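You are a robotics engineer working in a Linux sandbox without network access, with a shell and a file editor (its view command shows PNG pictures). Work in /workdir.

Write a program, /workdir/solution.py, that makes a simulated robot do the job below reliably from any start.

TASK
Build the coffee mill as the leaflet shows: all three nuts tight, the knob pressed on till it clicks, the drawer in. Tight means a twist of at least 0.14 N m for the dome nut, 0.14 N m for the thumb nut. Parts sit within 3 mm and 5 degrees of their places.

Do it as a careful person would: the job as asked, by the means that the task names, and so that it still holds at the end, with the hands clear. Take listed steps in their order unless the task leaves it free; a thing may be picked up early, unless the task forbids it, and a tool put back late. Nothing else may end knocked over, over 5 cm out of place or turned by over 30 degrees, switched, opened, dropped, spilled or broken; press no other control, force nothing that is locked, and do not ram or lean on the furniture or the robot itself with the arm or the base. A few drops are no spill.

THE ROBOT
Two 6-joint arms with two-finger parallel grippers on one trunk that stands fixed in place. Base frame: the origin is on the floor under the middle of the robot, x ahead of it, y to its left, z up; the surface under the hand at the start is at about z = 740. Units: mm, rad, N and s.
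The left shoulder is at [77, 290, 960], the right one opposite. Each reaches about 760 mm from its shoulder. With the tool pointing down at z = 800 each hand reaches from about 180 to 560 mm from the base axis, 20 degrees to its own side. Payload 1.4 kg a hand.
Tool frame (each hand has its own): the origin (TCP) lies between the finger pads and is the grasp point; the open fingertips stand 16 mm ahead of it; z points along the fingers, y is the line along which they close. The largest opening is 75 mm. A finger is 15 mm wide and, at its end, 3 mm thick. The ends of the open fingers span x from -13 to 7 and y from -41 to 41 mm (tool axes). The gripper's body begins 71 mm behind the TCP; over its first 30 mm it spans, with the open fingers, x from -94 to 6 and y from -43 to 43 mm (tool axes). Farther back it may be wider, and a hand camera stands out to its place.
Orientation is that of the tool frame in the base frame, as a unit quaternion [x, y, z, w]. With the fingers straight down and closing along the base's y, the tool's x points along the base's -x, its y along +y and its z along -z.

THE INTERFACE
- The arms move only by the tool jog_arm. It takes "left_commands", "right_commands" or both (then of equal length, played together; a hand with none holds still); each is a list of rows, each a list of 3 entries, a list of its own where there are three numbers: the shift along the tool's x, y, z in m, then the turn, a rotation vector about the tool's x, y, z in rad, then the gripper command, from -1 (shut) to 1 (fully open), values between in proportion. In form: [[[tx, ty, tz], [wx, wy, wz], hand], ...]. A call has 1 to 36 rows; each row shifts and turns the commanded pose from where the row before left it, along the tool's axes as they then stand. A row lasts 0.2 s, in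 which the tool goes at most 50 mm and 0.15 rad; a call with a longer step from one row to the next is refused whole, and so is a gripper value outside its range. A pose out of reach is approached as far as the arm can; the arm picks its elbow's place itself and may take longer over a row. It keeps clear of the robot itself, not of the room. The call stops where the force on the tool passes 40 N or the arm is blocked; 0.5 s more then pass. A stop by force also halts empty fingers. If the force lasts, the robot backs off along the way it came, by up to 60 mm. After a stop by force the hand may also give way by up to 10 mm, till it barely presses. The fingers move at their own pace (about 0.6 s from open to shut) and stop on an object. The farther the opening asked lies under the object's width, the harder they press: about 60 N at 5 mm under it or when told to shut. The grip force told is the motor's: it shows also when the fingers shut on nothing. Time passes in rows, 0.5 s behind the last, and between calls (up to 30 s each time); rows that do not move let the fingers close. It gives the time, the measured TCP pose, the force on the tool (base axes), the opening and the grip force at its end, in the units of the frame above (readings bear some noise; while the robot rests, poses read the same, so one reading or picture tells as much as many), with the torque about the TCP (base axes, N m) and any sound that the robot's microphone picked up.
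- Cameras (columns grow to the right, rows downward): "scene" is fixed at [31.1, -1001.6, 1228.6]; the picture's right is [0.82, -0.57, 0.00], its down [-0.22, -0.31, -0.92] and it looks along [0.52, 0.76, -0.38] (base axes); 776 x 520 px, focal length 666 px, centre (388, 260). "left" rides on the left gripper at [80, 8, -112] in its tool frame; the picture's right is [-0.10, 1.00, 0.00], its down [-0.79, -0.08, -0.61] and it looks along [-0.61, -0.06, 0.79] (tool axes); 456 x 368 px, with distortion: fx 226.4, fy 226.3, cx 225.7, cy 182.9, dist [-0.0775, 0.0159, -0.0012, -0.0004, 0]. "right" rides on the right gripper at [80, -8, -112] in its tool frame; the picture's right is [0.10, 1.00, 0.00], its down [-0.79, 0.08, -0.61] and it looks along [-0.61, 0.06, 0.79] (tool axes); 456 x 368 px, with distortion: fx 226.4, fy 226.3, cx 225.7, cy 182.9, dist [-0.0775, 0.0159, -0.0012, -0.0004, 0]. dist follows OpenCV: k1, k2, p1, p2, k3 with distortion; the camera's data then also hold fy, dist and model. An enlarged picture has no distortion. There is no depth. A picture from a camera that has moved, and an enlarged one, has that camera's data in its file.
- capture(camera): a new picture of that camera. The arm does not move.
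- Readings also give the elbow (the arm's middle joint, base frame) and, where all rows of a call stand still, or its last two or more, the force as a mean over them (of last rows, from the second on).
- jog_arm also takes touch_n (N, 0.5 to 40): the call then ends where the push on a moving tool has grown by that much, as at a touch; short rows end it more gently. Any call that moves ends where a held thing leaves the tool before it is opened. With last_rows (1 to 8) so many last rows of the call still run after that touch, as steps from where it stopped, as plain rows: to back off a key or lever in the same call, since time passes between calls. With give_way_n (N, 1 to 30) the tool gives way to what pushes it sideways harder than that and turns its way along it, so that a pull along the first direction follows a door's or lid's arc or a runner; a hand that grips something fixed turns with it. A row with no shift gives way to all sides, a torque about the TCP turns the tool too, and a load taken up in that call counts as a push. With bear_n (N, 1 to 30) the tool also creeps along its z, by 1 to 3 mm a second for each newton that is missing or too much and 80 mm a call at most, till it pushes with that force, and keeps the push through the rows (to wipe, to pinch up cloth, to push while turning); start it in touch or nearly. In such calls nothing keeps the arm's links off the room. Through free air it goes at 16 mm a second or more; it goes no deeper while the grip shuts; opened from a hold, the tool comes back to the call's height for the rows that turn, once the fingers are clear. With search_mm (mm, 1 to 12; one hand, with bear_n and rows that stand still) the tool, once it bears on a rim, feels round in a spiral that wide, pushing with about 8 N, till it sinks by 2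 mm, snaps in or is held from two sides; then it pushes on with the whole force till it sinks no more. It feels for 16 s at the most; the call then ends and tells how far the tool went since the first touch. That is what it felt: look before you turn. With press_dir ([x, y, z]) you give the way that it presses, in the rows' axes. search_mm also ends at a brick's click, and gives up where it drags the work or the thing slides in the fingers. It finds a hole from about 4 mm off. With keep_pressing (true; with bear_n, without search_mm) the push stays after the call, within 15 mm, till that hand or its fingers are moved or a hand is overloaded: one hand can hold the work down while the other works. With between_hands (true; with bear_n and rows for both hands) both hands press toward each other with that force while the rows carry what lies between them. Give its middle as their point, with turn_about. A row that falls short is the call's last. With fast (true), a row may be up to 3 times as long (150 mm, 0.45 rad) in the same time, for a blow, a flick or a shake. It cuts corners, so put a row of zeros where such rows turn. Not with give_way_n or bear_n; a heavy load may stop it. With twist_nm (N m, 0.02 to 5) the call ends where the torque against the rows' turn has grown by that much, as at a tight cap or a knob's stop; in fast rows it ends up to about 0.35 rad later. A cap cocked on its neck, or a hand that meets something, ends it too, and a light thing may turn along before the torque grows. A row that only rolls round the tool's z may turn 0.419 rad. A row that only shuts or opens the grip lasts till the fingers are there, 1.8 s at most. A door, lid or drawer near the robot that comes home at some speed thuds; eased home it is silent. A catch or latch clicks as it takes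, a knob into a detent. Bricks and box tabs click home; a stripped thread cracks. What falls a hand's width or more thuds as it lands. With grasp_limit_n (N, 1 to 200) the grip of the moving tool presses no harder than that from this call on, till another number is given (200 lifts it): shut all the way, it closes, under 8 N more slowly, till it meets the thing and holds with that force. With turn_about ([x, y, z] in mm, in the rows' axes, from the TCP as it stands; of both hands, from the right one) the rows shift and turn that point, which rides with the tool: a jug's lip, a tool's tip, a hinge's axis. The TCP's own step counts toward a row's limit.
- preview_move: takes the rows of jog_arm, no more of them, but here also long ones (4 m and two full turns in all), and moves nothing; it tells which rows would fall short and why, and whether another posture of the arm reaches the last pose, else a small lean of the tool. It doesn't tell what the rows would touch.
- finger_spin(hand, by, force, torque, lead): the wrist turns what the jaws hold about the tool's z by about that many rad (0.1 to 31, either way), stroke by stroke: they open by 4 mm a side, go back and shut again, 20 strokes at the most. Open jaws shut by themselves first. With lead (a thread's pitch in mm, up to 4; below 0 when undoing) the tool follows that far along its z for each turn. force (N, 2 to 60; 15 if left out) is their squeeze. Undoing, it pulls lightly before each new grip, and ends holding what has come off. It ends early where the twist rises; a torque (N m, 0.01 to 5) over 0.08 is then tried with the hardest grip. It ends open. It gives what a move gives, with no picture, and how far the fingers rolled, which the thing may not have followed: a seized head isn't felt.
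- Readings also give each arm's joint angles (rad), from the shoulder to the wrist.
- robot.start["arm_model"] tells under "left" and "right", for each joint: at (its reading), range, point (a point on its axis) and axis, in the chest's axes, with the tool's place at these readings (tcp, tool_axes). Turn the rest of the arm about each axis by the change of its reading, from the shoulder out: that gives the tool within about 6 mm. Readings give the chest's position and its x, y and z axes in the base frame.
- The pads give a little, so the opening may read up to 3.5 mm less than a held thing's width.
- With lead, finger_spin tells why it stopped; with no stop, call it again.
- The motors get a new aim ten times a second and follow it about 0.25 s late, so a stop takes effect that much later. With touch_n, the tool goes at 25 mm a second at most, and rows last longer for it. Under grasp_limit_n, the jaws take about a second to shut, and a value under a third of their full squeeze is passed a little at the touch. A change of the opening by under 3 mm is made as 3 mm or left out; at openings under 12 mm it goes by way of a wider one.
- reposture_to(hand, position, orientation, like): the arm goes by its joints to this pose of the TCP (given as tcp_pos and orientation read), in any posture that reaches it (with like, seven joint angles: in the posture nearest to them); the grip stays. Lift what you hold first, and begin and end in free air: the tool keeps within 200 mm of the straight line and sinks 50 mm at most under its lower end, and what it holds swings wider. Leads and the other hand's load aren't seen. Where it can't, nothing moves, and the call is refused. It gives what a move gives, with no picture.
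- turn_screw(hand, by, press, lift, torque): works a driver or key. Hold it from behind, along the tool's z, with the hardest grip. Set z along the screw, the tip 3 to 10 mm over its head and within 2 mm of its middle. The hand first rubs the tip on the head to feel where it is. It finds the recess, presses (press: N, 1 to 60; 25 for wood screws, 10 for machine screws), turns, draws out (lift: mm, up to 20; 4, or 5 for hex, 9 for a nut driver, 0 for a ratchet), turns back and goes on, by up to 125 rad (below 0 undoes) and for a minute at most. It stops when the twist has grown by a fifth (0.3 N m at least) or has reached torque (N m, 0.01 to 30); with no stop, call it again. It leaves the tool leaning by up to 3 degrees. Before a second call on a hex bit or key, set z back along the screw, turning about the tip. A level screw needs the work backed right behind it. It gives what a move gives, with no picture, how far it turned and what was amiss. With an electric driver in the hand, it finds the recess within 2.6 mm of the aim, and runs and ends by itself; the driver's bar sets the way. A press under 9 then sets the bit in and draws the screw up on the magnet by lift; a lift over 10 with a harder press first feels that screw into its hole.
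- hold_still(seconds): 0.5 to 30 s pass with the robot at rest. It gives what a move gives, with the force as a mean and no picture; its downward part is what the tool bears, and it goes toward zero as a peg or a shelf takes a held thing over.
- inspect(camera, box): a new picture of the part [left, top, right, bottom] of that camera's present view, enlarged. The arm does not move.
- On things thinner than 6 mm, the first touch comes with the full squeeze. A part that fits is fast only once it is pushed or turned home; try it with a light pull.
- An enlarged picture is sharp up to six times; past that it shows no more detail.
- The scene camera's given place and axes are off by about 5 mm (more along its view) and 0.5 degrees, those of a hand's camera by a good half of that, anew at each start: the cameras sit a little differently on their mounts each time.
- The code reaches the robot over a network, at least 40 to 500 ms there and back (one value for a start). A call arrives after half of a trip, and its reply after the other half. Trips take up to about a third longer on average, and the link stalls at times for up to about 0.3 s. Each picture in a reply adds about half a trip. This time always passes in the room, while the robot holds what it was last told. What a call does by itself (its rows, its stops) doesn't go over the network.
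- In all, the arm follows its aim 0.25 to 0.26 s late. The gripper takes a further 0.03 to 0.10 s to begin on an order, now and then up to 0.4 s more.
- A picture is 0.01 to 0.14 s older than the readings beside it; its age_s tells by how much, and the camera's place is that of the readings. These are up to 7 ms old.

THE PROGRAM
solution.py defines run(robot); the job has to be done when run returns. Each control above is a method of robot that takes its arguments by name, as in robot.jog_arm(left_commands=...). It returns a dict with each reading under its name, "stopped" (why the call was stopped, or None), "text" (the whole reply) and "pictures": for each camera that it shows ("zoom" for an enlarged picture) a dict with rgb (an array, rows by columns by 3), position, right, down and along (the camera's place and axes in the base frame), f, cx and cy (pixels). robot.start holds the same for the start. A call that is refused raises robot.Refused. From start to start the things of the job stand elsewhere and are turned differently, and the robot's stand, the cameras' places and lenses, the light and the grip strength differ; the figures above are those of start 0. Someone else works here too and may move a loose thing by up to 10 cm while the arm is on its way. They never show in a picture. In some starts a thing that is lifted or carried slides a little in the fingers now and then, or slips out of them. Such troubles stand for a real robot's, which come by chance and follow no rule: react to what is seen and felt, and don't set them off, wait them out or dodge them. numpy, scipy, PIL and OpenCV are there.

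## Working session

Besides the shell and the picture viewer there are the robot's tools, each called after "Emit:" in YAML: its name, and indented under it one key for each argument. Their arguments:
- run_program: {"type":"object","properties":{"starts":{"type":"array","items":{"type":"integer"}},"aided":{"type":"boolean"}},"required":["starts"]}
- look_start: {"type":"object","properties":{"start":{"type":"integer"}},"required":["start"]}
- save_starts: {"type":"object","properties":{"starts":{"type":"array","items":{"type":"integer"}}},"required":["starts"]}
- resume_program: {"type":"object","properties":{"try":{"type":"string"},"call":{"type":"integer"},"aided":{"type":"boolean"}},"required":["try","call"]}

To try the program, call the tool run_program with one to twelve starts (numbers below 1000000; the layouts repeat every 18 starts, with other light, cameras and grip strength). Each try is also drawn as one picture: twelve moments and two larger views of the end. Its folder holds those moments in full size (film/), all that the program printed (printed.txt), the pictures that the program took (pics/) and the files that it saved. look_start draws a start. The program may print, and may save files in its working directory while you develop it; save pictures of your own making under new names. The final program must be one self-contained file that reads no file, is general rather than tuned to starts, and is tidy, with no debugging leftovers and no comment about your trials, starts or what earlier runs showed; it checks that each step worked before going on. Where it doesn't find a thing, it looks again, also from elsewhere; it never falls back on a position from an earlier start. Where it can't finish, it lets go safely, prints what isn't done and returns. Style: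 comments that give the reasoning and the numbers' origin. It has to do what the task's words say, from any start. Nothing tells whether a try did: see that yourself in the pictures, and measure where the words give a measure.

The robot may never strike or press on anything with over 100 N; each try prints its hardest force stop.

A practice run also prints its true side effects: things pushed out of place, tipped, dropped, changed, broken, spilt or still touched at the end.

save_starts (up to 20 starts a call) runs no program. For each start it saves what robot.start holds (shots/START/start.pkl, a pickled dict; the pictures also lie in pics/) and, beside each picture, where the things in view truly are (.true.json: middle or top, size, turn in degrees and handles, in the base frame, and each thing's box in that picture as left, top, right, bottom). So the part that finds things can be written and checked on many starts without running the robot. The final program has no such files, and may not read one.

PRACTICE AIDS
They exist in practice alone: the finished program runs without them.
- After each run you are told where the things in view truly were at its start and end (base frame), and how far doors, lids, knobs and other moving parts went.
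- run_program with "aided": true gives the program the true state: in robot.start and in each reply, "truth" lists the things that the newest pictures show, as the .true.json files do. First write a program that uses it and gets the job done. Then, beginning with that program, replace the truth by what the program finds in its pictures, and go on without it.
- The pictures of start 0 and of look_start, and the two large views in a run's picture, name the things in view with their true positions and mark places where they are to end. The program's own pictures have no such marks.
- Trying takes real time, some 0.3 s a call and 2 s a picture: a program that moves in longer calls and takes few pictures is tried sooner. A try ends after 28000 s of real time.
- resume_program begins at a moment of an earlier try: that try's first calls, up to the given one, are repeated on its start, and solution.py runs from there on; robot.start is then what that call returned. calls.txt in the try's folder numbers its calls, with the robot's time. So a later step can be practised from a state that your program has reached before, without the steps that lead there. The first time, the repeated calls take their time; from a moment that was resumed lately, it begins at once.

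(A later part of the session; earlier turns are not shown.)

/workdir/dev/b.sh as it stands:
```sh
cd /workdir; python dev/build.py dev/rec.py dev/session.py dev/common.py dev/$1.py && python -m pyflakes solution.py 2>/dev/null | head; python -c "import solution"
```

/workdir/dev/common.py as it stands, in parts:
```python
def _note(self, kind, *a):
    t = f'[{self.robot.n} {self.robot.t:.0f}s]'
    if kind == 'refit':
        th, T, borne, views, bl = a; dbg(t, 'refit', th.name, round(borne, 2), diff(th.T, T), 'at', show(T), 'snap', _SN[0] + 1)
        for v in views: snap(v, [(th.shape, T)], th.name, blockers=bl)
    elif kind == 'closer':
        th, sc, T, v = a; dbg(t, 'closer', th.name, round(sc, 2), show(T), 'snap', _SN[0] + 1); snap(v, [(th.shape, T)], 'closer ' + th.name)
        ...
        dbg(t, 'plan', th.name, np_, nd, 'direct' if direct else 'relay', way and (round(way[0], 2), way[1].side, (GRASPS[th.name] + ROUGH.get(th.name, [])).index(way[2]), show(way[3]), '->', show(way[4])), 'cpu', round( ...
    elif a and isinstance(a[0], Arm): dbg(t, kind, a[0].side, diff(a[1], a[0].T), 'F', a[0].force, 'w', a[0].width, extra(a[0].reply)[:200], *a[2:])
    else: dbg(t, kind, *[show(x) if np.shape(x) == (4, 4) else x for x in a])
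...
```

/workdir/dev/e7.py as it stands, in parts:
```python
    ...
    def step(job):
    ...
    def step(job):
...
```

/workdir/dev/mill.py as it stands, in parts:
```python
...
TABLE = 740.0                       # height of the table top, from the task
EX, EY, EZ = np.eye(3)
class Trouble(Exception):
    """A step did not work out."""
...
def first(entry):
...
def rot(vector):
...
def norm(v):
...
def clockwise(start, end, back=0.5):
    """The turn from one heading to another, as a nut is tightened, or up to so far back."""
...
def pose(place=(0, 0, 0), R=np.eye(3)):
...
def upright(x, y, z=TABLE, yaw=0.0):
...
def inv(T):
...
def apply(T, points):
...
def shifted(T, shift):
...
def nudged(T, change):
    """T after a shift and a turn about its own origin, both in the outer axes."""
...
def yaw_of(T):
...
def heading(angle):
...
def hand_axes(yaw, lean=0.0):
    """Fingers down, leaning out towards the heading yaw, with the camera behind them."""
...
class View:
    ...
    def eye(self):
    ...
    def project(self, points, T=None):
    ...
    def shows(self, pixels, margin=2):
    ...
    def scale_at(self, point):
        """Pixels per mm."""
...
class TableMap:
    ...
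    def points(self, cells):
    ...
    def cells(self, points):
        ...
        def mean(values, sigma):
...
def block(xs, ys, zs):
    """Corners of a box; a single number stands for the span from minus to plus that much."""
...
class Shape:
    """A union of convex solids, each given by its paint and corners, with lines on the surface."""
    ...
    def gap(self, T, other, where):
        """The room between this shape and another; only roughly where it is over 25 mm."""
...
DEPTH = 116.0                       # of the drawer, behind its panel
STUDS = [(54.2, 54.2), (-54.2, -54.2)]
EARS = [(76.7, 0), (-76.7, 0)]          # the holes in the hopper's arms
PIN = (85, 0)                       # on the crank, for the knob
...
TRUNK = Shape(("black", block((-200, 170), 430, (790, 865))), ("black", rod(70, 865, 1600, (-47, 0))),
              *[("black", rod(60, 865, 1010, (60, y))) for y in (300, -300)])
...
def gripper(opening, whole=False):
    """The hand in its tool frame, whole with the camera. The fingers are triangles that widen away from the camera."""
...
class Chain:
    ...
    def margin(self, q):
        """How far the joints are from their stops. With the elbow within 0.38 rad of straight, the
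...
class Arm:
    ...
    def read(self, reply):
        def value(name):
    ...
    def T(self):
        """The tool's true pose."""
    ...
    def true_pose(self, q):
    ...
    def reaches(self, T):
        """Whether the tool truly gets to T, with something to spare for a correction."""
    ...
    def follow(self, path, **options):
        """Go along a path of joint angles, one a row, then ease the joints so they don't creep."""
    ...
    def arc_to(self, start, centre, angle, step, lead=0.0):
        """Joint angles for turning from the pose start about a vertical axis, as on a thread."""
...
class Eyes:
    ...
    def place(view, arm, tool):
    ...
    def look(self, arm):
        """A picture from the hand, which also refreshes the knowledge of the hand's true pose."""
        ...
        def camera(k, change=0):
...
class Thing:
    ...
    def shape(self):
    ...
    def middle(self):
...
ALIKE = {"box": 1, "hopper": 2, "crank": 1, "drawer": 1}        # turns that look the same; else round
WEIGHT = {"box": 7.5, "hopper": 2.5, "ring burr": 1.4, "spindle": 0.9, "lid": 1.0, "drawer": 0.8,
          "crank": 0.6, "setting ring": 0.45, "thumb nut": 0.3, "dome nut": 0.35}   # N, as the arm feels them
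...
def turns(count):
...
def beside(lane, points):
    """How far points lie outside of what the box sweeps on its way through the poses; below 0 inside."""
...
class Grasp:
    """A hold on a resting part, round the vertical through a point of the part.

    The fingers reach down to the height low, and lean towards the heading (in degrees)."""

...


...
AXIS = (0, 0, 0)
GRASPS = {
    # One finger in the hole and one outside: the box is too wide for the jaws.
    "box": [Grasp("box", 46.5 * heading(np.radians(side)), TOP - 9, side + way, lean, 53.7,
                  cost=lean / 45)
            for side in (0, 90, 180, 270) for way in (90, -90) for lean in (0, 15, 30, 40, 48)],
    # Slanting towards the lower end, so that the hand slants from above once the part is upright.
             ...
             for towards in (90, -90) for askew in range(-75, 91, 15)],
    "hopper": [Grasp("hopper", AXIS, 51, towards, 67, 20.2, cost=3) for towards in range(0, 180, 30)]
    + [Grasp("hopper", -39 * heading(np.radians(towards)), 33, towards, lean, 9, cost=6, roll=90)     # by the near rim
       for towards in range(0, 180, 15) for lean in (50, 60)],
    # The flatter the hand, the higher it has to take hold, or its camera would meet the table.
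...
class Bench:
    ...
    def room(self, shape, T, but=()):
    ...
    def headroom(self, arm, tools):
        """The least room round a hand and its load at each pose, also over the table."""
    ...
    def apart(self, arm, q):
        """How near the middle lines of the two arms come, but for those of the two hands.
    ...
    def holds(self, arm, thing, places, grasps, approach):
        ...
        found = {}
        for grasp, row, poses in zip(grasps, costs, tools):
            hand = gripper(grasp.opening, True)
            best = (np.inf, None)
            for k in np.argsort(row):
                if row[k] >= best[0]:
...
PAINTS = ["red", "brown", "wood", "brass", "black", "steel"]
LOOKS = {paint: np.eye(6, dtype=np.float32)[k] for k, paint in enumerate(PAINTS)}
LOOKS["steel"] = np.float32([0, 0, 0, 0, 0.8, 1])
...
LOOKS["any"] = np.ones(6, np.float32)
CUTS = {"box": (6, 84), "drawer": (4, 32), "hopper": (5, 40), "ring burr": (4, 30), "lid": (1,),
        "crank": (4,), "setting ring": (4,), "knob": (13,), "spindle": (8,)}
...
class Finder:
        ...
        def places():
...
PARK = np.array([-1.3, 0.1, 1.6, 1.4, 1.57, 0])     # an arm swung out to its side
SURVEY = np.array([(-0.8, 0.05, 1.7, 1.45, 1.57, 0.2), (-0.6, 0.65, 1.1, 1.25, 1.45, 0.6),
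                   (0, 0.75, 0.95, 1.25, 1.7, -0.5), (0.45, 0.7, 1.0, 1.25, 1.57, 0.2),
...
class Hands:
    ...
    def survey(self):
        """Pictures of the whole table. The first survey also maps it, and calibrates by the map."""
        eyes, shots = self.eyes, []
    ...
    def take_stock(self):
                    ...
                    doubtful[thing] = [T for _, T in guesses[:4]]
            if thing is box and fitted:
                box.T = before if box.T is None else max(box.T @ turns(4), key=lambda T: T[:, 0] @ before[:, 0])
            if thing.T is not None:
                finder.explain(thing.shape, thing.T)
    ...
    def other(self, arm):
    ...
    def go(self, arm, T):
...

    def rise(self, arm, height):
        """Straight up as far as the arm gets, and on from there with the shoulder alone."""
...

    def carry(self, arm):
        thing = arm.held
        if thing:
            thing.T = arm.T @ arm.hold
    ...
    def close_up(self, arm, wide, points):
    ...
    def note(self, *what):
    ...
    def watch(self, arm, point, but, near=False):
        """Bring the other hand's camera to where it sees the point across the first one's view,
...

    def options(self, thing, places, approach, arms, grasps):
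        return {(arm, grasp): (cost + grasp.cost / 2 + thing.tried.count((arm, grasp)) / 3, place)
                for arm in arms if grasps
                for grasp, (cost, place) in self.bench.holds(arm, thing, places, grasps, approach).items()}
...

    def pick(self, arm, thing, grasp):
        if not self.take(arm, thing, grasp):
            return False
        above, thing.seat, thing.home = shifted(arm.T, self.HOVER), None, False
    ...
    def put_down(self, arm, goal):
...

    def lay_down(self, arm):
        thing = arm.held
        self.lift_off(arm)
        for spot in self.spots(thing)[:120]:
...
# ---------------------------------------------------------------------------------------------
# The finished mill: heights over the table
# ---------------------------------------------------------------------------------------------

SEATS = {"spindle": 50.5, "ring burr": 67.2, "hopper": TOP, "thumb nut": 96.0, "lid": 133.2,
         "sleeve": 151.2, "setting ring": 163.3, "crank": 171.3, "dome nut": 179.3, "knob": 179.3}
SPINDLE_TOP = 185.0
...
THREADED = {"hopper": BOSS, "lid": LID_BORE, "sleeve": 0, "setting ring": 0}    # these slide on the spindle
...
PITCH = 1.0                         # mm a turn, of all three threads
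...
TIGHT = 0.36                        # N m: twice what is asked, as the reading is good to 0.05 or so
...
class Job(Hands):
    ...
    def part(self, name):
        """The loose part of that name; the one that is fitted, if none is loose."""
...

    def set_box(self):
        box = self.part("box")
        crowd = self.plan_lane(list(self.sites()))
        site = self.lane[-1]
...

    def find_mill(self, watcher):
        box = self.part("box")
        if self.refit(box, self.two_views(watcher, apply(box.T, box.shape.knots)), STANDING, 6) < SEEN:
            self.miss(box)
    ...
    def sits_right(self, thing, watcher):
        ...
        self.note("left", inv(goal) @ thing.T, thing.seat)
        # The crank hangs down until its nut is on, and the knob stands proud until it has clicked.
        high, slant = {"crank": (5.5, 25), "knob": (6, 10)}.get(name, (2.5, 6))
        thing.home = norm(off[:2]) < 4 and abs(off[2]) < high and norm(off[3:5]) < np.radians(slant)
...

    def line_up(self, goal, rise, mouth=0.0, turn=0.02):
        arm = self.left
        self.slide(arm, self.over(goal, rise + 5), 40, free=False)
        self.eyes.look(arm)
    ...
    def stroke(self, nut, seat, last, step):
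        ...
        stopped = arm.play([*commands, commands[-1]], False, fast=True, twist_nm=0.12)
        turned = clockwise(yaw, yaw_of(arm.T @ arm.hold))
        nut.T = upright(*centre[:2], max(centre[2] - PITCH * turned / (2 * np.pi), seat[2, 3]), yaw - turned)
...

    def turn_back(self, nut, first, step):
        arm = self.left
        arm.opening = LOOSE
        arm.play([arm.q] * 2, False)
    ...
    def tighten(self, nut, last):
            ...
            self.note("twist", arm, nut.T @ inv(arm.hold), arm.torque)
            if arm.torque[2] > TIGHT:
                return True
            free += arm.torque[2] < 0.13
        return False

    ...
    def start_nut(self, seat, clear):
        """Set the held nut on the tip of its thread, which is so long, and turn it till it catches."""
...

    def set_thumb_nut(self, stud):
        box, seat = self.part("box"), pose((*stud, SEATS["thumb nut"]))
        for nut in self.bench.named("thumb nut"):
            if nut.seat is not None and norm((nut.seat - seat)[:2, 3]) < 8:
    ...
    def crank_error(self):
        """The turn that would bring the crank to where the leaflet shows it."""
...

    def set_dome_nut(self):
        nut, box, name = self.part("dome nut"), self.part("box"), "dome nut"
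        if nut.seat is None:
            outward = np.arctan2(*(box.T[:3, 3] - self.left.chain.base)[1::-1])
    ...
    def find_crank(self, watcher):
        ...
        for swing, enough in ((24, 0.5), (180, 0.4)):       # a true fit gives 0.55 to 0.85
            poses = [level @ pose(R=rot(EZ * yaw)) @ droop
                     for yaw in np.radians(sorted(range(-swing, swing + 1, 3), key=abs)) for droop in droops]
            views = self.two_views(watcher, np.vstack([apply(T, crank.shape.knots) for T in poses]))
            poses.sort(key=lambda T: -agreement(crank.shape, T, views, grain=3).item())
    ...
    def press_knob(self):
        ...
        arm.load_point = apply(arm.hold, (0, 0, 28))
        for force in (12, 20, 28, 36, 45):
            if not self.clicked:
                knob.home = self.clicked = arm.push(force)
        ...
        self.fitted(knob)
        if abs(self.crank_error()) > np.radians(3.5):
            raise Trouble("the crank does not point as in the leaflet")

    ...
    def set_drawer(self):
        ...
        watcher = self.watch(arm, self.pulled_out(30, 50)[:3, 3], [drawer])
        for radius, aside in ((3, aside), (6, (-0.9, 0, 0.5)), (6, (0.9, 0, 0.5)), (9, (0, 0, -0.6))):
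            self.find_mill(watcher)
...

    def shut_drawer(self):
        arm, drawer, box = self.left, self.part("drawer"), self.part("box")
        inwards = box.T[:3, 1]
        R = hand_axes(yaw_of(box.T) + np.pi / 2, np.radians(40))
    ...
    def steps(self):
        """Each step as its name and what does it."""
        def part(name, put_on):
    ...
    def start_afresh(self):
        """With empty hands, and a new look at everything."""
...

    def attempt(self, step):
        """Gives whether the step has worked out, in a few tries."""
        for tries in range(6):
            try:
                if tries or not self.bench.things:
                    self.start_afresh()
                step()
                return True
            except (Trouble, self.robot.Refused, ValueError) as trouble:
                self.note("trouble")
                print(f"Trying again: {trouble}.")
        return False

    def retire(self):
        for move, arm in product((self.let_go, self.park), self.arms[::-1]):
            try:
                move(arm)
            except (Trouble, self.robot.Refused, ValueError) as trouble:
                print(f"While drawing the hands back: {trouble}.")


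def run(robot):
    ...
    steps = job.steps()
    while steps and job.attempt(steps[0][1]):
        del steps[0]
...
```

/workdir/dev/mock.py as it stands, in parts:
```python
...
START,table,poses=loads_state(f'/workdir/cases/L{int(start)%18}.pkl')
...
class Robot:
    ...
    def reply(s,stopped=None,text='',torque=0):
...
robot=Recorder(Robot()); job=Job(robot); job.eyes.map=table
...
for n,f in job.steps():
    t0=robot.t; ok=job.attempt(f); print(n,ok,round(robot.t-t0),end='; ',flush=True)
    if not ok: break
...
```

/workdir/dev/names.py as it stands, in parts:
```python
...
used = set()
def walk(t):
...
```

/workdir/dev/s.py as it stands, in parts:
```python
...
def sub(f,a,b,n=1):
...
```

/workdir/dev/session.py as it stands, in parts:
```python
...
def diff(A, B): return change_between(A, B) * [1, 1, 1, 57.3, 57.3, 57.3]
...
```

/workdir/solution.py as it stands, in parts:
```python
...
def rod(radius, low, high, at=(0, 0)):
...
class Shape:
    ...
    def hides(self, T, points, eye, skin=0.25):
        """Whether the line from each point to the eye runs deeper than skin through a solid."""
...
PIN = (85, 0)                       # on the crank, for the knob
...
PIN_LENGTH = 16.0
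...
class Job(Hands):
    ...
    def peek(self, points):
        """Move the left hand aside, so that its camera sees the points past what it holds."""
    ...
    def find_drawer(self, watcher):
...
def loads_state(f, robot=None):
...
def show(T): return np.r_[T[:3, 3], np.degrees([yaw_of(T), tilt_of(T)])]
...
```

```bash
cd /workdir; cp -r src /tmp/src048b; cat > dev/tidy1.py <<'EOF'
import sys; sys.path.insert(0,'dev')
from s import sub
# header
sub('10_geometry','from functools import cached_property','''"""Builds the coffee mill in the leaflet's order.

The arms' readings are off by millimetres and degrees, while the parts fit to under a millimetre.
So the speckled table is mapped first, and each later hand picture is laid onto that map to get the
hand's true pose. Models of the parts are fitted to the pictures' edges to find them, to see how
they sit in the fingers, and to check them on the mill. The left hand builds; the right one passes
parts, watches from the side and holds the crank. A step that fails is begun again with empty
hands and a new look at the whole table. Units are mm, rad, N and s unless said otherwise.
"""

from functools import cached_property''')
sub('10_geometry','from scipy.optimize import linear_sum_assignment\n','')
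sub('20_camera','''    def cells(self, points):
        index = np.rint((np.asarray(points)[..., :2] - self.CORNER) / self.CELL).astype(int)
        index = np.clip(index, 0, np.array(self.SHAPE) - 1)
        return index[..., 0], index[..., 1]

''','')
sub('20_camera','''                agreed |= (both > 0.65 * np.sqrt((own + 0.05) * (others + 0.05))) & (np.abs(grain * other) > 1e-6) & (weight - worth ** 2 > 0.01)
''','''                shared = (np.abs(grain * other) > 1e-6) & (weight - worth ** 2 > 0.01)
                agreed |= shared & (both > 0.65 * np.sqrt((own + 0.05) * (others + 0.05)))
''')
sub('25_shapes','''

QUARTER_TURN = np.array([[0.0, 1.0], [-1.0, 0.0]])''','')
sub('10_geometry','''POSE_STEPS = np.array([1e-2] * 3 + [1e-4] * 3)
''','')
sub('10_geometry','''EX, EY, EZ = np.eye(3)
''','''EX, EY, EZ = np.eye(3)
QUARTER_TURN = np.array([[0.0, 1.0], [-1.0, 0.0]])
POSE_STEPS = np.array([1e-2] * 3 + [1e-4] * 3)      # for finite differences
''')
sub('72_mill','''                return self.note("inside", arm, inside, k)
''','''                self.note("inside", arm, inside, k)
                return
''')
sub('60_hands','''    def note(self, *what):
        pass

''','')
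sub('76_top','''                if self.options(nut, box.T @ seats, 25 * EZ, [self.left], GRASPS[name][:1]):
''','''                if self.options(nut, box.T @ seats, (clear + 8) * EZ, [self.left], GRASPS[name][:1]):
''')
sub('76_top','''        nut, box, name = self.part("dome nut"), self.part("box"), "dome nut"
''','''        name = "dome nut"
        nut, box, clear = self.part(name), self.part("box"), SPINDLE_TOP - SEATS[name]
''')
sub('76_top','self.start_nut(in_line, SPINDLE_TOP - SEATS[name])','self.start_nut(in_line, clear)')
EOF
python dev/tidy1.py; cat dev/s.py; cat > dev/build.py <<'EOF'
"""build.py [dev files...]: concatenate src into solution.py (+ dev additions); without them, the notes are left out"""
import glob,sys,ast,re
core=''.join(open(f).read() for f in sorted(glob.glob('/workdir/src/*.py')))
def stripped(text):
    drop=set()
    for n in ast.walk(ast.parse(text)):
        if isinstance(n,ast.Expr) and isinstance(n.value,ast.Call) and getattr(n.value.func,'attr','')=='note':
            drop|=set(range(n.lineno,n.end_lineno+1))
    text=''.join(l for k,l in enumerate(text.splitlines(True),1) if k not in drop)
    text=re.sub(r'\n{4,}','\n\n\n',text)
    return re.sub(r'(?<=\S)\n\n(?=# ------)','\n\n\n',text)
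open('/workdir/dev/mill.py','w').write(core)
open('/workdir/dev/final.py','w').write(stripped(core))
open('/workdir/solution.py','w').write(core+''.join('\n\n'+open(f).read() for f in sys.argv[1:]) if sys.argv[1:] else stripped(core))
EOF
sh dev/b.sh e8; awk 'length>108 {print FILENAME":"FNR": "$0}' src/*.py | grep -v 'self.note' | cut -c1-190; cat dev/mock.py | head -70
```

```text
import sys, os
def sub(f,a,b,n=1):
    f='/workdir/'+f if os.path.exists('/workdir/'+f) else f'/workdir/src/{f}.py'
    s=open(f).read(); assert a in s,(f,a); open(f,'w').write(s.replace(a,b,n))
src/26_parts.py:44:     "drawer": Shape(("wood", block(49.4, (0, DEPTH), (0, 35.2))), ("brown", block(55.2, (-8, 0), (1.2, 41))),
src/26_parts.py:66:     """The hand in its tool frame, whole with the camera. The fingers are triangles that widen away from the camera."""
src/50_plan.py:49:           "crank": 0.6, "setting ring": 0.45, "thumb nut": 0.3, "dome nut": 0.35}   # N, as the arm feels them
src/50_plan.py:99:         self.T = inv(rest) @ pose([*apply(rest, point)[:2], low + deeper] - R @ pad, R @ rot(EZ * np.radians(roll)))
src/50_plan.py:149:     + [Grasp("hopper", -39 * heading(np.radians(towards)), 33, towards, lean, 9, cost=6, roll=90)     # by the near rim
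src/50_plan.py:228:             return next(self.headroom(arm, [tool])) >= min(wanted, *need) and self.apart(arm, np.array(q)) > apart
src/50_plan.py:251:         if places[..., 2, 3].min(initial=np.inf) > TABLE + 40:      # on the mill, the other hand wants to watch
src/50_plan.py:268:                     best = min(best, (row[k] + max(self.ROOMY / room - 1, 0) / 2 + roofed, places[k]), key=first)
src/55_find.py:42:     return [(scores[row, column], pose(middle + grid[column] * step, rot(EZ * turnings[row] * step / shape.radius))
src/55_find.py:145:                 layers = np.array([cv2.warpAffine(layer, stretch, worth.shape[::-1], flags=cv2.WARP_INVERSE_MAP + 1)
src/55_find.py:186:         worths = [np.mean(view.shows(view.project(points), 5)) ** 2 * min(view.scale_at(points.mean(0)), 1.3)
src/55_find.py:188:         best = {tuple(view.eye.round()): (worth, view) for worth, view in sorted(zip(worths, self.views), key=first)}
src/60_hands.py:13: SEEN = 0.25                         # of its outline; where a thing is, 0.35 to 0.9 is borne out, else up to 0.15
src/60_hands.py:42:             stations = [q for q in SURVEY + elsewhere if min(self.bench.headroom(arm, [arm.true_pose(q)])) > 25]
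src/60_hands.py:57:         """Find all that lies on the table. What is fitted stays on the box, and the stand is screwed down."""
src/60_hands.py:66:                 thing.T = T if score > 0.6 else None        # true parts score 0.5 to 1.5, false ones up to 0.6
src/60_hands.py:70:                 box.T = before if box.T is None else max(box.T @ turns(4), key=lambda T: T[:, 0] @ before[:, 0])
src/60_hands.py:87:             arm = self.bench.room(thing.shape, T, [thing]) > -5 and self.watch(idle, thing.middle, [thing], True)
src/60_hands.py:89:                 view = self.close_up(arm, self.eyes.look(arm), thing.middle + block(*[thing.shape.radius + 8] * 2, [0]))
src/60_hands.py:216:             if other.chain.margin(q) > 0.15 and (near or aside > self.SWEEP) and self.bench.apart(other, q) > 200:
src/60_hands.py:332:         grasps = [grasp for grasp in grasps if gripper(round(width) + 3).gap(grasp.T, thing.shape, np.eye(4)) > 0]
src/60_hands.py:454:             for _, goal in self.options(thing, np.reshape(places, (-1, 4, 4)), self.HOVER, [arm], [arm.grasp]).values():
src/60_hands.py:464:             if thing.name not in THREADED or norm(where[:2, 3]) > 8 or where[2, 3] > SPINDLE_TOP - 8 - THREADED[thing.name]:
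src/70_job.py:28:             site = upright(*(self.left.chain.base + reach * heading(bearing))[:2], TABLE, bearing - 3 * np.pi / 4)
src/70_job.py:31:                 top = pose(site[:3, 3] + 15 * heading(bearing) + (SPINDLE_TOP + 25) * EZ, hand_axes(bearing))
src/70_job.py:44:         ways = [(cost + (norm(np.diff([here, *via, site[:3, 3]], axis=0)).sum() - norm(site[:3, 3] - here)) / 60
src/70_job.py:69:             fine = [arm.chain.margin(q) > 0.1 and TRUNK.gap(np.eye(4), gripper(grasp.opening, True), tool) > 15
src/70_job.py:105:             if not any(map(self.move_aside, sorted(crowd, key=lambda thing: -beside(self.lane[:1], thing.middle[None])))):
src/72_mill.py:27:         self.go(arm, next((T for T in tools if arm.reaches(T) and min(self.bench.headroom(arm, [T])) > 10), tools[-1]))
src/72_mill.py:110:             aim = nudged(goal, np.r_[0.6 * np.sqrt(max(k - 1, 0)) * heading(2.4 * k), twist * (k // 2) * (-1) ** k * EZ])
src/72_mill.py:153:         """Bring a part over the spindle's tip; gives its goal, that goal in line with the tip, and the watcher."""
src/74_nuts.py:16:         runs = [list(run) for fits, run in groupby(outward + np.radians(range(120, -121, -5)), free) if fits]
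src/74_nuts.py:38:         nut.T = upright(*centre[:2], max(centre[2] - PITCH * turned / (2 * np.pi), seat[2, 3]), yaw - turned)
src/74_nuts.py:46:         arm.follow(arm.arc_to(nut.T @ inv(arm.hold), nut.T[:3, 3], clockwise(first, yaw_of(nut.T), 1.5), step), fast=True)
src/76_top.py:75:             # The farther the hand is turned aside, the nearer its wrist stands, and the less it has to bend.
src/76_top.py:111:         """Until its nut is on, the crank hangs down by up to a quarter of a radian; and it may have swung round."""
src/76_top.py:119:                      for yaw in np.radians(sorted(range(-swing, swing + 1, 3), key=abs)) for droop in droops]
"""mock.py START [fail rate] [seed]: the whole job on an ideal robot with ideal eyes, to find slips of the pen"""
import sys, os, glob, pickle, random, time, traceback; sys.path.insert(0,'/workdir')
import solution as S
from solution import *
start=sys.argv[1]; rate=float(sys.argv[2]) if len(sys.argv)>2 else 0; random.seed(int(sys.argv[3]) if len(sys.argv)>3 else 0)
START,table,poses=loads_state(f'/workdir/cases/L{int(start)%18}.pkl')
d=f'/tmp/mock{start}'; os.makedirs(d,exist_ok=True); os.chdir(d)
chance=lambda p=1: random.random()<rate*p
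class Robot:
    class Refused(Exception): pass
    def __init__(s):
        s.start=START; s.t=0; s.state={}; s.twists=0
    def hold_still(s,seconds): return s.reply()
    def reply(s,stopped=None,text='',torque=0):
        r={'time':s.t,'stopped':stopped,'text':text}
        for side,(q,c,w) in s.state.items():
            T=job.arms[side=='right'].chain.forward(q)
            r.update({f'{side}_joint angles':np.insert(q,2,0),f'{side}_tcp_pos':T[:3,3],f'{side}_orientation':Rotation.from_matrix(T[:3,:3]).as_quat(),f'{side}_grip_width':w,f'{side}_wrist_force':np.zeros(3),f'{side}_wrist_torque':np.array([0,0,torque])})
        return r
    def jog_arm(s,left_commands=None,right_commands=None,**o):
        side='left' if left_commands else 'right'; arm=job.arms[side=='right']; rows=left_commands or right_commands; ch=arm.chain
        q,c,w=s.state[side]; T=ch.forward(c); k=3 if o.get('fast') else 1; assert len(rows)<=36
        callers=[f.name for f in traceback.extract_stack()]
        if 'twist_nm' in o and (s.twists+1)%N==0: rows=rows[:4]
        for t,r,g in rows:
            assert norm(np.array(t))<=0.05*k and norm(np.array(r))<=0.15*k,(t,r,callers)
            T=T@pose(np.array(t)*1000,rot(r))
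            for _ in range(3): c=c+np.linalg.solve(ch.jacobian(c),change_between(ch.forward(c),T))
            eff=c-arm.lift_at(c); q=np.clip(q,eff-Arm.BAND,eff+Arm.BAND); s.t+=0.2
        s.t+=0.8; stopped=None; torque=0
        if g>-1: w=(g+1)*37.5
        elif w>0.1 and (w>arm.width-0.01) and ('take' in callers or 'hold_crank' in callers): w=arm.grasp.width-1.8
        elif 'stroke' in callers or 'set_dome_nut' in callers[-4:] and 'grip' in callers: w=19.5 if not chance(0.1) else 5
        elif 'shut_drawer' in callers: w=0
        elif arm.held and 'travel' in callers and chance(): w=0
        if 'twist_nm' in o:
            s.twists+=1
            if s.twists%N==0: stopped='twist'; c=q.copy()
        if 'tighten' in callers: torque=0.45
        if 'caught' in callers and not chance(5): q=s.state[side][0]
        if 'creep' in callers and 'enter' in callers and s.jam: q=s.state[side][0]
        s.state[side]=(q,c,w)
        return s.reply(stopped,'heard: snap' if 'push' in callers and random.random()<0.5 else '',torque)
    jam=False
N=17
class V: located=True
Eyes.look=lambda s,arm: V; Hands.close_up=lambda s,*a: V
S.fit=lambda shape,T,*a,**k: (T,0.1 if chance(0.3) else 0.8); S.agreement=lambda *a,**k: np.zeros(1)
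def seek_thing(th,*a):
    if th.fallen and th.name in UPSET and random.random()<0.4 and not th.upset and not getattr(th,'done',0): th.done=1; return 0.8,th.lay(random.choice(UPSET[th.name])[0])
    if th.fallen and all(abs(th.lay(t)[2,2]-th.T[2,2])>0.001 for t in [None]+[e[0] for e in UPSET.get(th.name,[])]):
        return 0.8,th.lay((69.5,0,0) if th.name=='ring burr' and tilt_of(th.T)>1.3 else None)
    return 0.1 if chance() else 0.8,th.T
S.seek_thing=seek_thing; S.snap=lambda *a,**k: None
_e=Job.enter
def enter(s,*a,**k):
    Robot.jam=chance(2)
    try: return _e(s,*a,**k)
    finally: Robot.jam=False
Job.enter=enter
def take_stock(s):
    if not s.bench.things:
        pool=[Thing(*p) for p in poses]
        for th in s.stock[:]:
            o=[x for x in pool if x.name==th.name]
            if o: th.T=o[0].T; pool.remove(o[0])
    for th in s.stock[1:]:
        if th.seat is not None: th.T=s.stock[0].T@th.seat
        elif th.fallen or th.T is None or th.T[2,3]>TABLE+45:
            th.T=upright(450,-100)@resting(th.name) if th.T is None else th.T
```

```bash
cd /workdir; cat > dev/tidy2.py <<'EOF'
import sys; sys.path.insert(0,'dev')
from s import sub
sub('26_parts','''    "drawer": Shape(("wood", block(49.4, (0, DEPTH), (0, 35.2))), ("brown", block(55.2, (-8, 0), (1.2, 41))),
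''','''    "drawer": Shape(("wood", block(49.4, (0, DEPTH), (0, 35.2))),
                    ("brown", block(55.2, (-8, 0), (1.2, 41))),
''')
sub('26_parts','''    """The hand in its tool frame, whole with the camera. The fingers are triangles that widen away from the camera."""
''','''    """The hand in its tool frame; if whole, with its camera. The task gives the ends of the fingers
    and the body's span, and the pictures show the fingers as triangles between the two."""
''')
sub('26_parts','EARS = [(76.7, 0), (-76.7, 0)]          # the holes',"EARS = [(76.7, 0), (-76.7, 0)]      # the holes")
sub('50_plan','''WEIGHT = {"box": 7.5''','''# In N, as the arm feels them.
WEIGHT = {"box": 7.5''')
sub('50_plan','''"dome nut": 0.35}   # N, as the arm feels them''','''"dome nut": 0.35}''')
sub('50_plan','''        self.T = inv(rest) @ pose([*apply(rest, point)[:2], low + deeper] - R @ pad, R @ rot(EZ * np.radians(roll)))
''','''        self.T = inv(rest) @ pose([*apply(rest, point)[:2], low + deeper] - R @ pad,
                                  R @ rot(EZ * np.radians(roll)))
''')
sub('50_plan','''    The fingers reach down to the height low, and lean towards the heading (in degrees)."""''','''    The fingers reach down to the height low, and lean towards the heading (in degrees). They open
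    by spare to each side of the part's width. Of the grasps that work, the cheapest is used."""''')
sub('50_plan','''    "hopper": [Grasp("hopper", AXIS, 51, towards, 67, 20.2, cost=3) for towards in range(0, 180, 30)]
    + [Grasp("hopper", -39 * heading(np.radians(towards)), 33, towards, lean, 9, cost=6, roll=90)     # by the near rim
''','''    # By its boss, or else by its near rim.
    "hopper": [Grasp("hopper", AXIS, 51, towards, 67, 20.2, cost=3) for towards in range(0, 180, 30)]
    + [Grasp("hopper", -39 * heading(np.radians(towards)), 33, towards, lean, 9, cost=6, roll=90)
''')
sub('50_plan','''            return next(self.headroom(arm, [tool])) >= min(wanted, *need) and self.apart(arm, np.array(q)) > apart
''','''            return (next(self.headroom(arm, [tool])) >= min(wanted, *need)
                    and self.apart(arm, np.array(q)) > apart)
''')
sub('50_plan','''        if places[..., 2, 3].min(initial=np.inf) > TABLE + 40:      # on the mill, the other hand wants to watch
''','''        # On the mill, the hand should leave the other one a view of the part.
        if places[..., 2, 3].min(initial=np.inf) > TABLE + 40:
''')
sub('50_plan','''                    best = min(best, (row[k] + max(self.ROOMY / room - 1, 0) / 2 + roofed, places[k]), key=first)
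''','''                    cost = row[k] + max(self.ROOMY / room - 1, 0) / 2 + roofed
                    best = min(best, (cost, places[k]), key=first)
''')
sub('55_find','''    return [(scores[row, column], pose(middle + grid[column] * step, rot(EZ * turnings[row] * step / shape.radius))
             @ shifted(T, -middle)) for row, column in zip(*best)]
''','''    return [(scores[row, column],
             pose(middle + grid[column] * step, rot(EZ * turnings[row] * step / shape.radius))
             @ shifted(T, -middle)) for row, column in zip(*best)]
''')
sub('55_find','''                layers = np.array([cv2.warpAffine(layer, stretch, worth.shape[::-1], flags=cv2.WARP_INVERSE_MAP + 1)
                                   for layer in (worth, *(worth * np.tensordot(
                                       LOOKS[paint], shares, 1) / 255 for paint in paints))])
''','''                shown = [worth * np.tensordot(LOOKS[paint], shares, 1) / 255 for paint in paints]
                layers = np.array([cv2.warpAffine(layer, stretch, worth.shape[::-1],
                                                  flags=cv2.WARP_INVERSE_MAP | cv2.INTER_LINEAR)
                                   for layer in (worth, *shown)])
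''')
sub('55_find','''        worths = [np.mean(view.shows(view.project(points), 5)) ** 2 * min(view.scale_at(points.mean(0)), 1.3)
                  for view in self.views]
        best = {tuple(view.eye.round()): (worth, view) for worth, view in sorted(zip(worths, self.views), key=first)}
''','''        worths = [np.mean(view.shows(view.project(points), 5)) ** 2
                  * min(view.scale_at(points.mean(0)), 1.3) for view in self.views]
        best = {tuple(view.eye.round()): (worth, view)
                for worth, view in sorted(zip(worths, self.views), key=first)}
''')
sub('55_find','''LOOKS = {paint''','''# What each paint may look like in a picture, as weights on the paints that are told apart.
LOOKS = {paint''')
sub('55_find','''CUTS = {"box"''','''# The heights at which a resting part's cross-section is most telling; 6 for the others.
CUTS = {"box"''')
sub('60_hands','''SURVEY = np.array(''','''# Postures from which a hand's camera covers its half of the table. Each joint takes well-spread
# angles in them, so that its error can be told from those of the others.
SURVEY = np.array(''')
sub('60_hands','''SEEN = 0.25                         # of its outline; where a thing is, 0.35 to 0.9 is borne out, else up to 0.15
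''','''# Where a thing is, the pictures bear out 0.35 to 0.9 of its outline; elsewhere up to 0.15.
SEEN = 0.25
''')
sub('60_hands','''            stations = [q for q in SURVEY + elsewhere if min(self.bench.headroom(arm, [arm.true_pose(q)])) > 25]
''','''            stations = [q for q in SURVEY + elsewhere
                        if min(self.bench.headroom(arm, [arm.true_pose(q)])) > 25]
''')
sub('60_hands','''        """Pictures of the whole table. The first survey also maps it, and calibrates by the map."""''','''        """Pictures of the whole table, each time from other places. The first survey also maps
        the table, and calibrates by the map."""''')
sub('60_hands','''        """Find all that lies on the table. What is fitted stays on the box, and the stand is screwed down."""''','''        """Find all that lies on the table. What is fitted stays on the box; the stand is fixed."""''')
sub('60_hands','''                thing.T = T if score > 0.6 else None        # true parts score 0.5 to 1.5, false ones up to 0.6
''','''                # True parts score 0.5 to 1.5, false ones up to 0.6.
                thing.T = T if score > 0.6 else None
''')
sub('60_hands','''            if thing is box and fitted:
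                box.T = before if box.T is None else max(box.T @ turns(4), key=lambda T: T[:, 0] @ before[:, 0])
''','''            if thing is box and fitted:     # the parts on it may hide which way it faces
                quarters = [before] if box.T is None else box.T @ turns(4)
                box.T = max(quarters, key=lambda T: T[:, 0] @ before[:, 0])
''')
sub('60_hands','''            arm = self.bench.room(thing.shape, T, [thing]) > -5 and self.watch(idle, thing.middle, [thing], True)
            if arm:
                view = self.close_up(arm, self.eyes.look(arm), thing.middle + block(*[thing.shape.radius + 8] * 2, [0]))
''','''            possible = self.bench.room(thing.shape, T, [thing]) > -5
            arm = possible and self.watch(idle, thing.middle, [thing], near=True)
            if arm:
                size = thing.shape.radius + 8
                view = self.close_up(arm, self.eyes.look(arm), thing.middle + block(size, size, [0]))
''')
sub('60_hands','''            if other.chain.margin(q) > 0.15 and (near or aside > self.SWEEP) and self.bench.apart(other, q) > 200:
''','''            if (other.chain.margin(q) > 0.15 and (near or aside > self.SWEEP)
                    and self.bench.apart(other, q) > 200):
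''')
sub('60_hands','''        grasps = [grasp for grasp in grasps if gripper(round(width) + 3).gap(grasp.T, thing.shape, np.eye(4)) > 0]
''','''        hand = gripper(round(width) + 3)
        grasps = [grasp for grasp in grasps if hand.gap(grasp.T, thing.shape, np.eye(4)) > 0]
''')
sub('60_hands','''            for _, goal in self.options(thing, np.reshape(places, (-1, 4, 4)), self.HOVER, [arm], [arm.grasp]).values():
                return self.put_down(arm, goal)
''','''            drops = self.options(thing, np.reshape(places, (-1, 4, 4)), self.HOVER, [arm], [arm.grasp])
            if drops:
                return self.put_down(arm, drops[arm, arm.grasp][1])
''')
sub('60_hands','''            if thing.name not in THREADED or norm(where[:2, 3]) > 8 or where[2, 3] > SPINDLE_TOP - 8 - THREADED[thing.name]:
''','''            if (thing.name not in THREADED or norm(where[:2, 3]) > 8
                    or where[2, 3] > SPINDLE_TOP - 8 - THREADED[thing.name]):
''')
sub('60_hands','''    def rise(self, arm, height):''','''    def rise(self, arm, height):''')
sub('60_hands','''    def carry(self, arm):
''','''    def carry(self, arm):
        """Keep a held thing's pose up to date, and notice by the jaws if it is gone."""
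''')
sub('60_hands','''    def options(self, thing, places, approach, arms, grasps):
''','''    def options(self, thing, places, approach, arms, grasps):
        """Cost and place for each arm and grasp that works; one that has failed costs more."""
''')
sub('60_hands','''    def pick(self, arm, thing, grasp):
''','''    def pick(self, arm, thing, grasp):
        """Take a thing and lift it; gives whether it was taken."""
''')
sub('60_hands','''    def lay_down(self, arm):
''','''    def lay_down(self, arm):
        """Put the held thing on the handiest free spot that its grasp allows."""
''')
sub('68_seats','''# The finished mill: heights over the table
''','''# The finished mill. The heights over the table add up from the parts' sizes, and were checked in
# pictures of the parts on their seats.
''')
sub('70_job','''            site = upright(*(self.left.chain.base + reach * heading(bearing))[:2], TABLE, bearing - 3 * np.pi / 4)
''','''            place = self.left.chain.base + reach * heading(bearing)
            site = upright(*place[:2], TABLE, bearing - 3 * np.pi / 4)
''')
sub('70_job','''                top = pose(site[:3, 3] + 15 * heading(bearing) + (SPINDLE_TOP + 25) * EZ, hand_axes(bearing))
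''','''                top = pose(apply(site, (SPINDLE_TOP + 25) * EZ) + 15 * heading(bearing), hand_axes(bearing))
''')
sub('70_job','''        ways = [(cost + (norm(np.diff([here, *via, site[:3, 3]], axis=0)).sum() - norm(site[:3, 3] - here)) / 60
                 + len(via) / 8, via, site) for cost, site in sites for via in detours
                if not via or via[-1][0] > site[0, 3]]
''','''
        def longer(via, there):
            return norm(np.diff([here, *via, there], axis=0)).sum() - norm(there - here)

        ways = [(cost + longer(via, site[:3, 3]) / 60 + len(via) / 8, via, site)
                for cost, site in sites for via in detours if not via or via[-1][0] > site[0, 3]]
''')
sub('70_job','''            fine = [arm.chain.margin(q) > 0.1 and TRUNK.gap(np.eye(4), gripper(grasp.opening, True), tool) > 15
''','''            hand = gripper(grasp.opening, True)
            fine = [arm.chain.margin(q) > 0.1 and TRUNK.gap(np.eye(4), hand, tool) > 15
''')
sub('70_job','''            if not any(map(self.move_aside, sorted(crowd, key=lambda thing: -beside(self.lane[:1], thing.middle[None])))):
''','''            crowd.sort(key=lambda thing: -beside(self.lane[:1], thing.middle[None]))
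            if not any(map(self.move_aside, crowd)):
''')
sub('70_job','''    def set_box(self):
''','''    def set_box(self):
        """Clear the box's lane of loose parts, and haul it to its site."""
''')
sub('72_mill','''        self.go(arm, next((T for T in tools if arm.reaches(T) and min(self.bench.headroom(arm, [T])) > 10), tools[-1]))
''','''        fine = (T for T in tools if arm.reaches(T) and min(self.bench.headroom(arm, [T])) > 10)
        self.go(arm, next(fine, tools[-1]))
''')
sub('72_mill','''            aim = nudged(goal, np.r_[0.6 * np.sqrt(max(k - 1, 0)) * heading(2.4 * k), twist * (k // 2) * (-1) ** k * EZ])
''','''            # Steps of the golden angle spread the tries evenly over a disc.
            aim = nudged(goal, np.r_[0.6 * np.sqrt(max(k - 1, 0)) * heading(2.4 * k),
                                     twist * (k // 2) * (-1) ** k * EZ])
''')
sub('72_mill','''        """Bring a part over the spindle's tip; gives its goal, that goal in line with the tip, and the watcher."""
''','''        """Bring a part over the spindle's tip.

        Gives its goal, that goal in line with the tip, and the hand that watches."""
''')
sub('72_mill','''    def find_mill(self, watcher):
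''','''    def find_mill(self, watcher):
        """The mill stands loose and may have shifted, so it is measured before each use."""
''')
sub('72_mill','''    def line_up(self, goal, rise, mouth=0.0, turn=0.02):
''','''    def line_up(self, goal, rise, mouth=0.0, turn=0.02):
        """Hold the part just over that height, with its mouth (a height on its axis) in line."""
''')
sub('72_mill','''        # The crank hangs down until its nut is on, and the knob stands proud until it has clicked.
''','''        # The task allows 3 mm and 5 degrees, and what goes on next squares a part up. The crank
        # hangs down until its nut is on, and the knob stands proud until it has clicked.
''')
sub('74_nuts','''        runs = [list(run) for fits, run in groupby(outward + np.radians(range(120, -121, -5)), free) if fits]
        run = max(runs, key=len, default=[])
        if len(run) < 10:
            raise Trouble(f"there is no room to turn the {nut.name}")
        return run[0], run[-1]
''','''        yaws = outward + np.radians(range(120, -121, -5))
        span = max((list(span) for fits, span in groupby(yaws, free) if fits), key=len, default=[])
        if len(span) < 10:
            raise Trouble(f"there is no room to turn the {nut.name}")
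        return span[0], span[-1]
''')
sub('74_nuts','''        nut.T = upright(*centre[:2], max(centre[2] - PITCH * turned / (2 * np.pi), seat[2, 3]), yaw - turned)
        self.note("stroke", arm, nut.T @ inv(arm.hold), arm.torque, np.degrees(turned))
''','''        nut.T = upright(*centre[:2], max(centre[2] - PITCH * angle / (2 * np.pi), seat[2, 3]), yaw - angle)
        self.note("stroke", arm, nut.T @ inv(arm.hold), arm.torque, np.degrees(angle))
''')
sub('74_nuts','        turned = clockwise(yaw','        angle = clockwise(yaw')
sub('74_nuts','''        arm.follow(arm.arc_to(nut.T @ inv(arm.hold), nut.T[:3, 3], clockwise(first, yaw_of(nut.T), 1.5), step), fast=True)
''','''        angle = clockwise(first, yaw_of(nut.T), 1.5)
        arm.follow(arm.arc_to(nut.T @ inv(arm.hold), nut.T[:3, 3], angle, step), fast=True)
''')
sub('74_nuts','''    def turn_back(self, nut, first, step):
''','''    def turn_back(self, nut, first, step):
        """Open the fingers and turn them back round the nut, to the heading first."""
''')
sub('74_nuts','''            if arm.torque[2] > TIGHT:
                return True
''','''            if arm.torque[2] > TIGHT:
                print(f"The {nut.name} takes a twist of {arm.torque[2]:.2f} N m.")
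                return True
''')
sub('74_nuts','''    def set_thumb_nut(self, stud):
''','''    def set_thumb_nut(self, stud):
        """Go on with the nut that is on this stud already, or else fetch one."""
''')
sub('76_top','''            # The farther the hand is turned aside, the nearer its wrist stands, and the less it has to bend.
''','''            # The farther the hand is turned aside, the nearer its wrist stands and the less it bends.
''')
sub('76_top','''        """Until its nut is on, the crank hangs down by up to a quarter of a radian; and it may have swung round."""
''','''        """Until its nut is on, the crank hangs down by up to 0.25 rad; and it may have swung round."""
''')
sub('76_top','''            poses = [level @ pose(R=rot(EZ * yaw)) @ droop
                     for yaw in np.radians(sorted(range(-swing, swing + 1, 3), key=abs)) for droop in droops]
''','''            yaws = np.radians(sorted(range(-swing, swing + 1, 3), key=abs))
            poses = [level @ pose(R=rot(EZ * yaw)) @ droop for yaw in yaws for droop in droops]
''')
sub('76_top','''    def set_dome_nut(self):
''','''    def set_dome_nut(self):
        """The spindle turns freely, so the right hand holds the crank against the nut's twist."""
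''')
sub('76_top','''        for force in (12, 20, 28, 36, 45):
''','''        for force in (12, 20, 28, 36, 45):      # push fits take up to 30 N, and the joints' friction some
''')
sub('76_top','''        if abs(self.crank_error()) > np.radians(3.5):
''','''        if abs(self.crank_error()) > np.radians(3.5):       # of the 5 degrees that the task allows
''')
sub('76_top','''    def shut_drawer(self):
''','''    def shut_drawer(self):
        """Push it in by its knob with the shut fingers, slowly at the end."""
''')
sub('76_top','''        for radius, aside in ((3, aside), (6, (-0.9''','''        # Where it meets the rim, it is stirred round; each new try stirs wider and aims a little off.
        for radius, aside in ((3, aside), (6, (-0.9''')
sub('80_run','''    def attempt(self, step):
        """Gives whether the step has worked out, in a few tries."""
        for tries in range(6):
            try:
                if tries or not self.bench.things:
                    self.start_afresh()
                step()
                return True
            except (Trouble, self.robot.Refused, ValueError) as trouble:
                self.note("trouble")
                print(f"Trying again: {trouble}.")
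        return False

    def retire(self):
        for move, arm in product((self.let_go, self.park), self.arms[::-1]):
            try:
                move(arm)
            except (Trouble, self.robot.Refused, ValueError) as trouble:
                print(f"While drawing the hands back: {trouble}.")
''','''    def report(self, news):
        print(f"{max(arm.reply['time'] for arm in self.arms):.0f} s: {news}.")

    def attempt(self, name, step):
        """Gives whether the step has worked out, in a few tries.

        A refused call, or a reckoning that fails on poor pictures, counts as any other trouble."""
        for tries in range(6):
            try:
                if tries or not self.bench.things:
                    self.start_afresh()
                step()
            except Exception as trouble:
                self.note("trouble")
                self.report(f"trouble with the {name}: {trouble}")
            else:
                self.report(f"done with the {name}")
                return True
        return False

    def retire(self):
        """Let go and draw both hands clear, as far as each can."""
        for move, arm in product((self.let_go, self.park), self.arms[::-1]):
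            try:
                move(arm)
            except Exception as trouble:
                self.report(f"trouble in drawing the {arm.side} hand back: {trouble}")
''')
sub('80_run','job.attempt(steps[0][1])','job.attempt(*steps[0])')
sub('dev/common.py','job.attempt(f)','job.attempt(n, f)')
EOF
python dev/tidy2.py; sh dev/b.sh e8; awk 'length>108 {print FILENAME":"FNR": "$0}' dev/final.py | cut -c1-160; sed -n 70,100p dev/mock.py; python dev/names.py dev/final.py | grep -v 'unused local'; grep -n 'force' dev/final.py | head; ls cases | grep 048
```

```text
            th.T=upright(450,-100)@resting(th.name) if th.T is None else th.T
            th.T=th.lay(); s.bench.things=[t for t in s.stock if t.T is not None]
            if s.bench.room(th.shape,th.T,[th])<3: th.T=pose(s.spots(th)[60])@resting(th.name)
            s.look_closer(th,[th.T])
    s.bench.things=[t for t in s.stock if t.T is not None]
Hands.take_stock=take_stock
_r=Bench.route
def route(s,arm,goal,wanted):
    got=_r(s,arm,goal,wanted)
    if got is None:
        print('\nno route',round(wanted),arm.side,arm.held and arm.held.name,arm.q,goal,show(arm.T),show(arm.true_pose(goal)),'rooms',list(s.headroom(arm,[arm.T,arm.true_pose(goal)])),s.apart(arm,arm.q),s.apart(arm,goal))
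        keep=dict(job.__dict__); S._P(open(f'/tmp/noroute{start}.pkl','wb')).dump((s,arm,goal))
    return got
Bench.route=route
robot=Recorder(Robot()); job=Job(robot); job.eyes.map=table
for arm in job.arms: robot.robot.state[arm.side]=(arm.q.copy(),arm.q.copy(),75.)
for n,f in job.steps():
    t0=robot.t; ok=job.attempt(f); print(n,ok,round(robot.t-t0),end='; ',flush=True)
    if not ok: break
job.retire(); print('\nend',round(robot.t),'cpu',round(time.process_time()))
print(''.join(l[:200]+'\n' for l in open('out.txt') if '!!' in l))
unused globals ['run']
unknown attrs ['equations', 'inspect', 'jog_arm', 'neighbors', 'reduceat', 'simplices', 'start']
unused members ['force']
816:        self.force, self.torque = np.array(value("wrist_force")), np.array(value("wrist_torque"))
945:    def push(self, force):
946:        """Press down with a force and let up again, all in one call; gives whether it clicked."""
947:        extra = -force * self.levers(self.q, self.load_point)[2] / self.STIFFNESS
2831:        for force in (12, 20, 28, 36, 45):      # push fits take up to 30 N, and the joints' friction some
2833:                knob.home = self.clicked = arm.push(force)
044_start39_0048_again_dome_nut.pkl
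044_start44_0048_again_thumb_nut.pkl
046_start57_0482_hold_hopper.pkl
046_start59_0481_again_spindle.pkl
046_start68_0488_finder.pkl
046_start69_0048_again_sleeve.pkl
046_start69_0485_finder.pkl
046_start69_0488_again_ring_burr.pkl
048_start100_1384_refit_drawer.pkl
048_start100_1398_refit_drawer.pkl
048_start100_1400_job.pkl
048_start101_0155_job.pkl
048_start104_0941_job.pkl
048_start95_1126_refit_crank.pkl
048_start95_1170_refit_crank.pkl
048_start95_1321_refit_crank.pkl
048_start95_1360_job.pkl
048_start95_1369_refit_crank.pkl
048_start95_1370_job.pkl
```

```bash
cd /workdir; export OMP_NUM_THREADS=1 OPENBLAS_NUM_THREADS=1; python - <<'EOF'
import sys; sys.path.insert(0,'dev')
from s import sub
sub('30_arm','''        self.force, self.torque = np.array(value("wrist_force")), np.array(value("wrist_torque"))
''','''        self.torque = np.array(value("wrist_torque"))
''')
sub('dev/common.py',"'F', a[0].force,","'F', np.array(a[0].reply[a[0].side + '_wrist_force']),")
sub('dev/mock.py','job.attempt(f)','job.attempt(n,f)')
sub('dev/build.py',"write(core+''.join(","write((stripped(core) if __import__('os').environ.get('STRIP') else core)+''.join(")
EOF
sh dev/b.sh e8
cat > dev/t84.py <<'EOF'
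import sys; sys.path.insert(0,'/workdir')
import solution as S
from solution import *
for c in ('1360','1370'):
    job=loads_state(f'/workdir/cases/048_start95_{c}_job.pkl')
    arm=job.left; crank=job.part('crank')
    print(c, arm.held and arm.held.name, show(arm.T), 'crank', show(crank.T), 'box', show(job.part('box').T))
    seat = pose((*PIN, SEATS['knob'] - SEATS["crank"]))
    pts=apply(crank.T @ seat, np.vstack([rod(r, 0, PIN_LENGTH) for r in (3, 12)]))
    def hid(tool,pts):
        solids = [(gripper(round(arm.width)), tool), (arm.held.shape, tool @ arm.hold)]
        eye = apply(tool, arm.mount[:3, 3])
        return np.any([shape.hides(T, pts, eye) for shape, T in solids], 0).mean()
    got=[]
    job.slide=lambda a,T,**k: got.append(T)
    job.peek(pts)
    bar=apply(crank.T,crank.shape.wire)
    print(' hidden now',hid(arm.T,pts),hid(arm.T,bar),'after',hid(got[0],pts),hid(got[0],bar),'shift',(got[0]-arm.T)[:3,3], 'pin in cam', apply(inv(got[0]@arm.mount),pts.mean(0)))
for c in ('1384','1398'):
    job,th,views=loads_state(f'/workdir/cases/048_start100_{c}_refit_drawer.pkl')
    job.two_views=lambda *a: views; job.note=lambda *a: print('   ',a[0],*[x for x in a[1:] if isinstance(x,float)])
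    print(c,show(inv(job.part('box').T)@th.T)); job.find_drawer(None); print('  ->',show(th.seat))
EOF
python dev/t84.py; grep -e drawer runs/048_start100/out.txt | tail -12 | cut -c1-170
```

```text
1360 knob [ 279.02  109.86 1087.41 -108.47  144.9 ] crank [ 379.74  123.19  910.87 -161.21    0.71] box [ 379.78  123.41  740.   -154.62    0.  ]
 hidden now 1.0 0.9785714285714285 after 0.0 0.4928571428571429 shift [30.31 17.5   0.  ] pin in cam [ 44.91 -50.75 286.31]
1370 knob [ 303.25  101.02  996.03 -101.96  147.57] crank [ 380.98  123.37  910.98 -170.19    6.17] box [ 379.75  123.79  740.   -154.67    0.  ]
 hidden now 0.8833333333333333 0.7285714285714285 after 0.0 0.39285714285714285 shift [35.  0.  0.] pin in cam [ 50.79 -14.96 205.68]
1384 [   0.   -110.71   12.5    -0.      0.  ]
    refit 0.532198847791398
    drawer at
  -> [  -0.66 -109.83   11.29   -0.05    0.  ]
1398 [ -0.66 -73.47  11.29  -0.05   0.  ]
    refit 0.43402806744992456
    drawer at
  -> [ -0.22 -68.19  11.58  -0.     0.  ]
[1375 2188s] drawer left [-1.02  3.72  0.79 -0.05  0.47  0.  ] F [-2.3  0.3 -0.2] w 11.4 
[1376 2191s] drawer left [-0.65  2.28  0.24 -0.05  0.3  -0.11] F [-0.9 -0.1 -2.3] w 11.4 
[1377 2193s] drawer left [-1.2   2.68  0.92 -0.1   0.33  0.07] F [-2.3  0.6 -0.8] w 11.4 
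[1384 2197s] refit drawer 0.53 [ 0.94 -0.58 -1.21  0.    0.   -0.05] at [ 358.    263.59  751.29 -158.33    0.  ] snap 212
[1384 2197s] drawer at [  -0.66 -109.83   11.29   -0.05    0.  ]
== checkpoint drawer: call 1385 t=2199.2 cpu=194
[1398 2225s] refit drawer 0.33 [-1.24  1.86 -0.18  0.    0.   -0.14] at [ 369.74  231.89  751.1  -158.64    0.  ] snap 215
[1398 2225s] drawer at [ -0.18 -75.66  11.1   -0.19   0.  ]
[1398 2225s] !! TROUBLE the drawer is not shut @ shut_drawer | 
[1460 2338s] refit drawer 0.48 [ 1.11 -2.51  0.15  0.    0.    0.06] at [ 372.19  226.07  751.26 -158.67    0.  ] snap 217
[1460 2338s] drawer at [ -0.29 -69.3   11.26  -0.13   0.  ]
== checkpoint closing of the drawer: call 1461 t=2340.3 cpu=208
```

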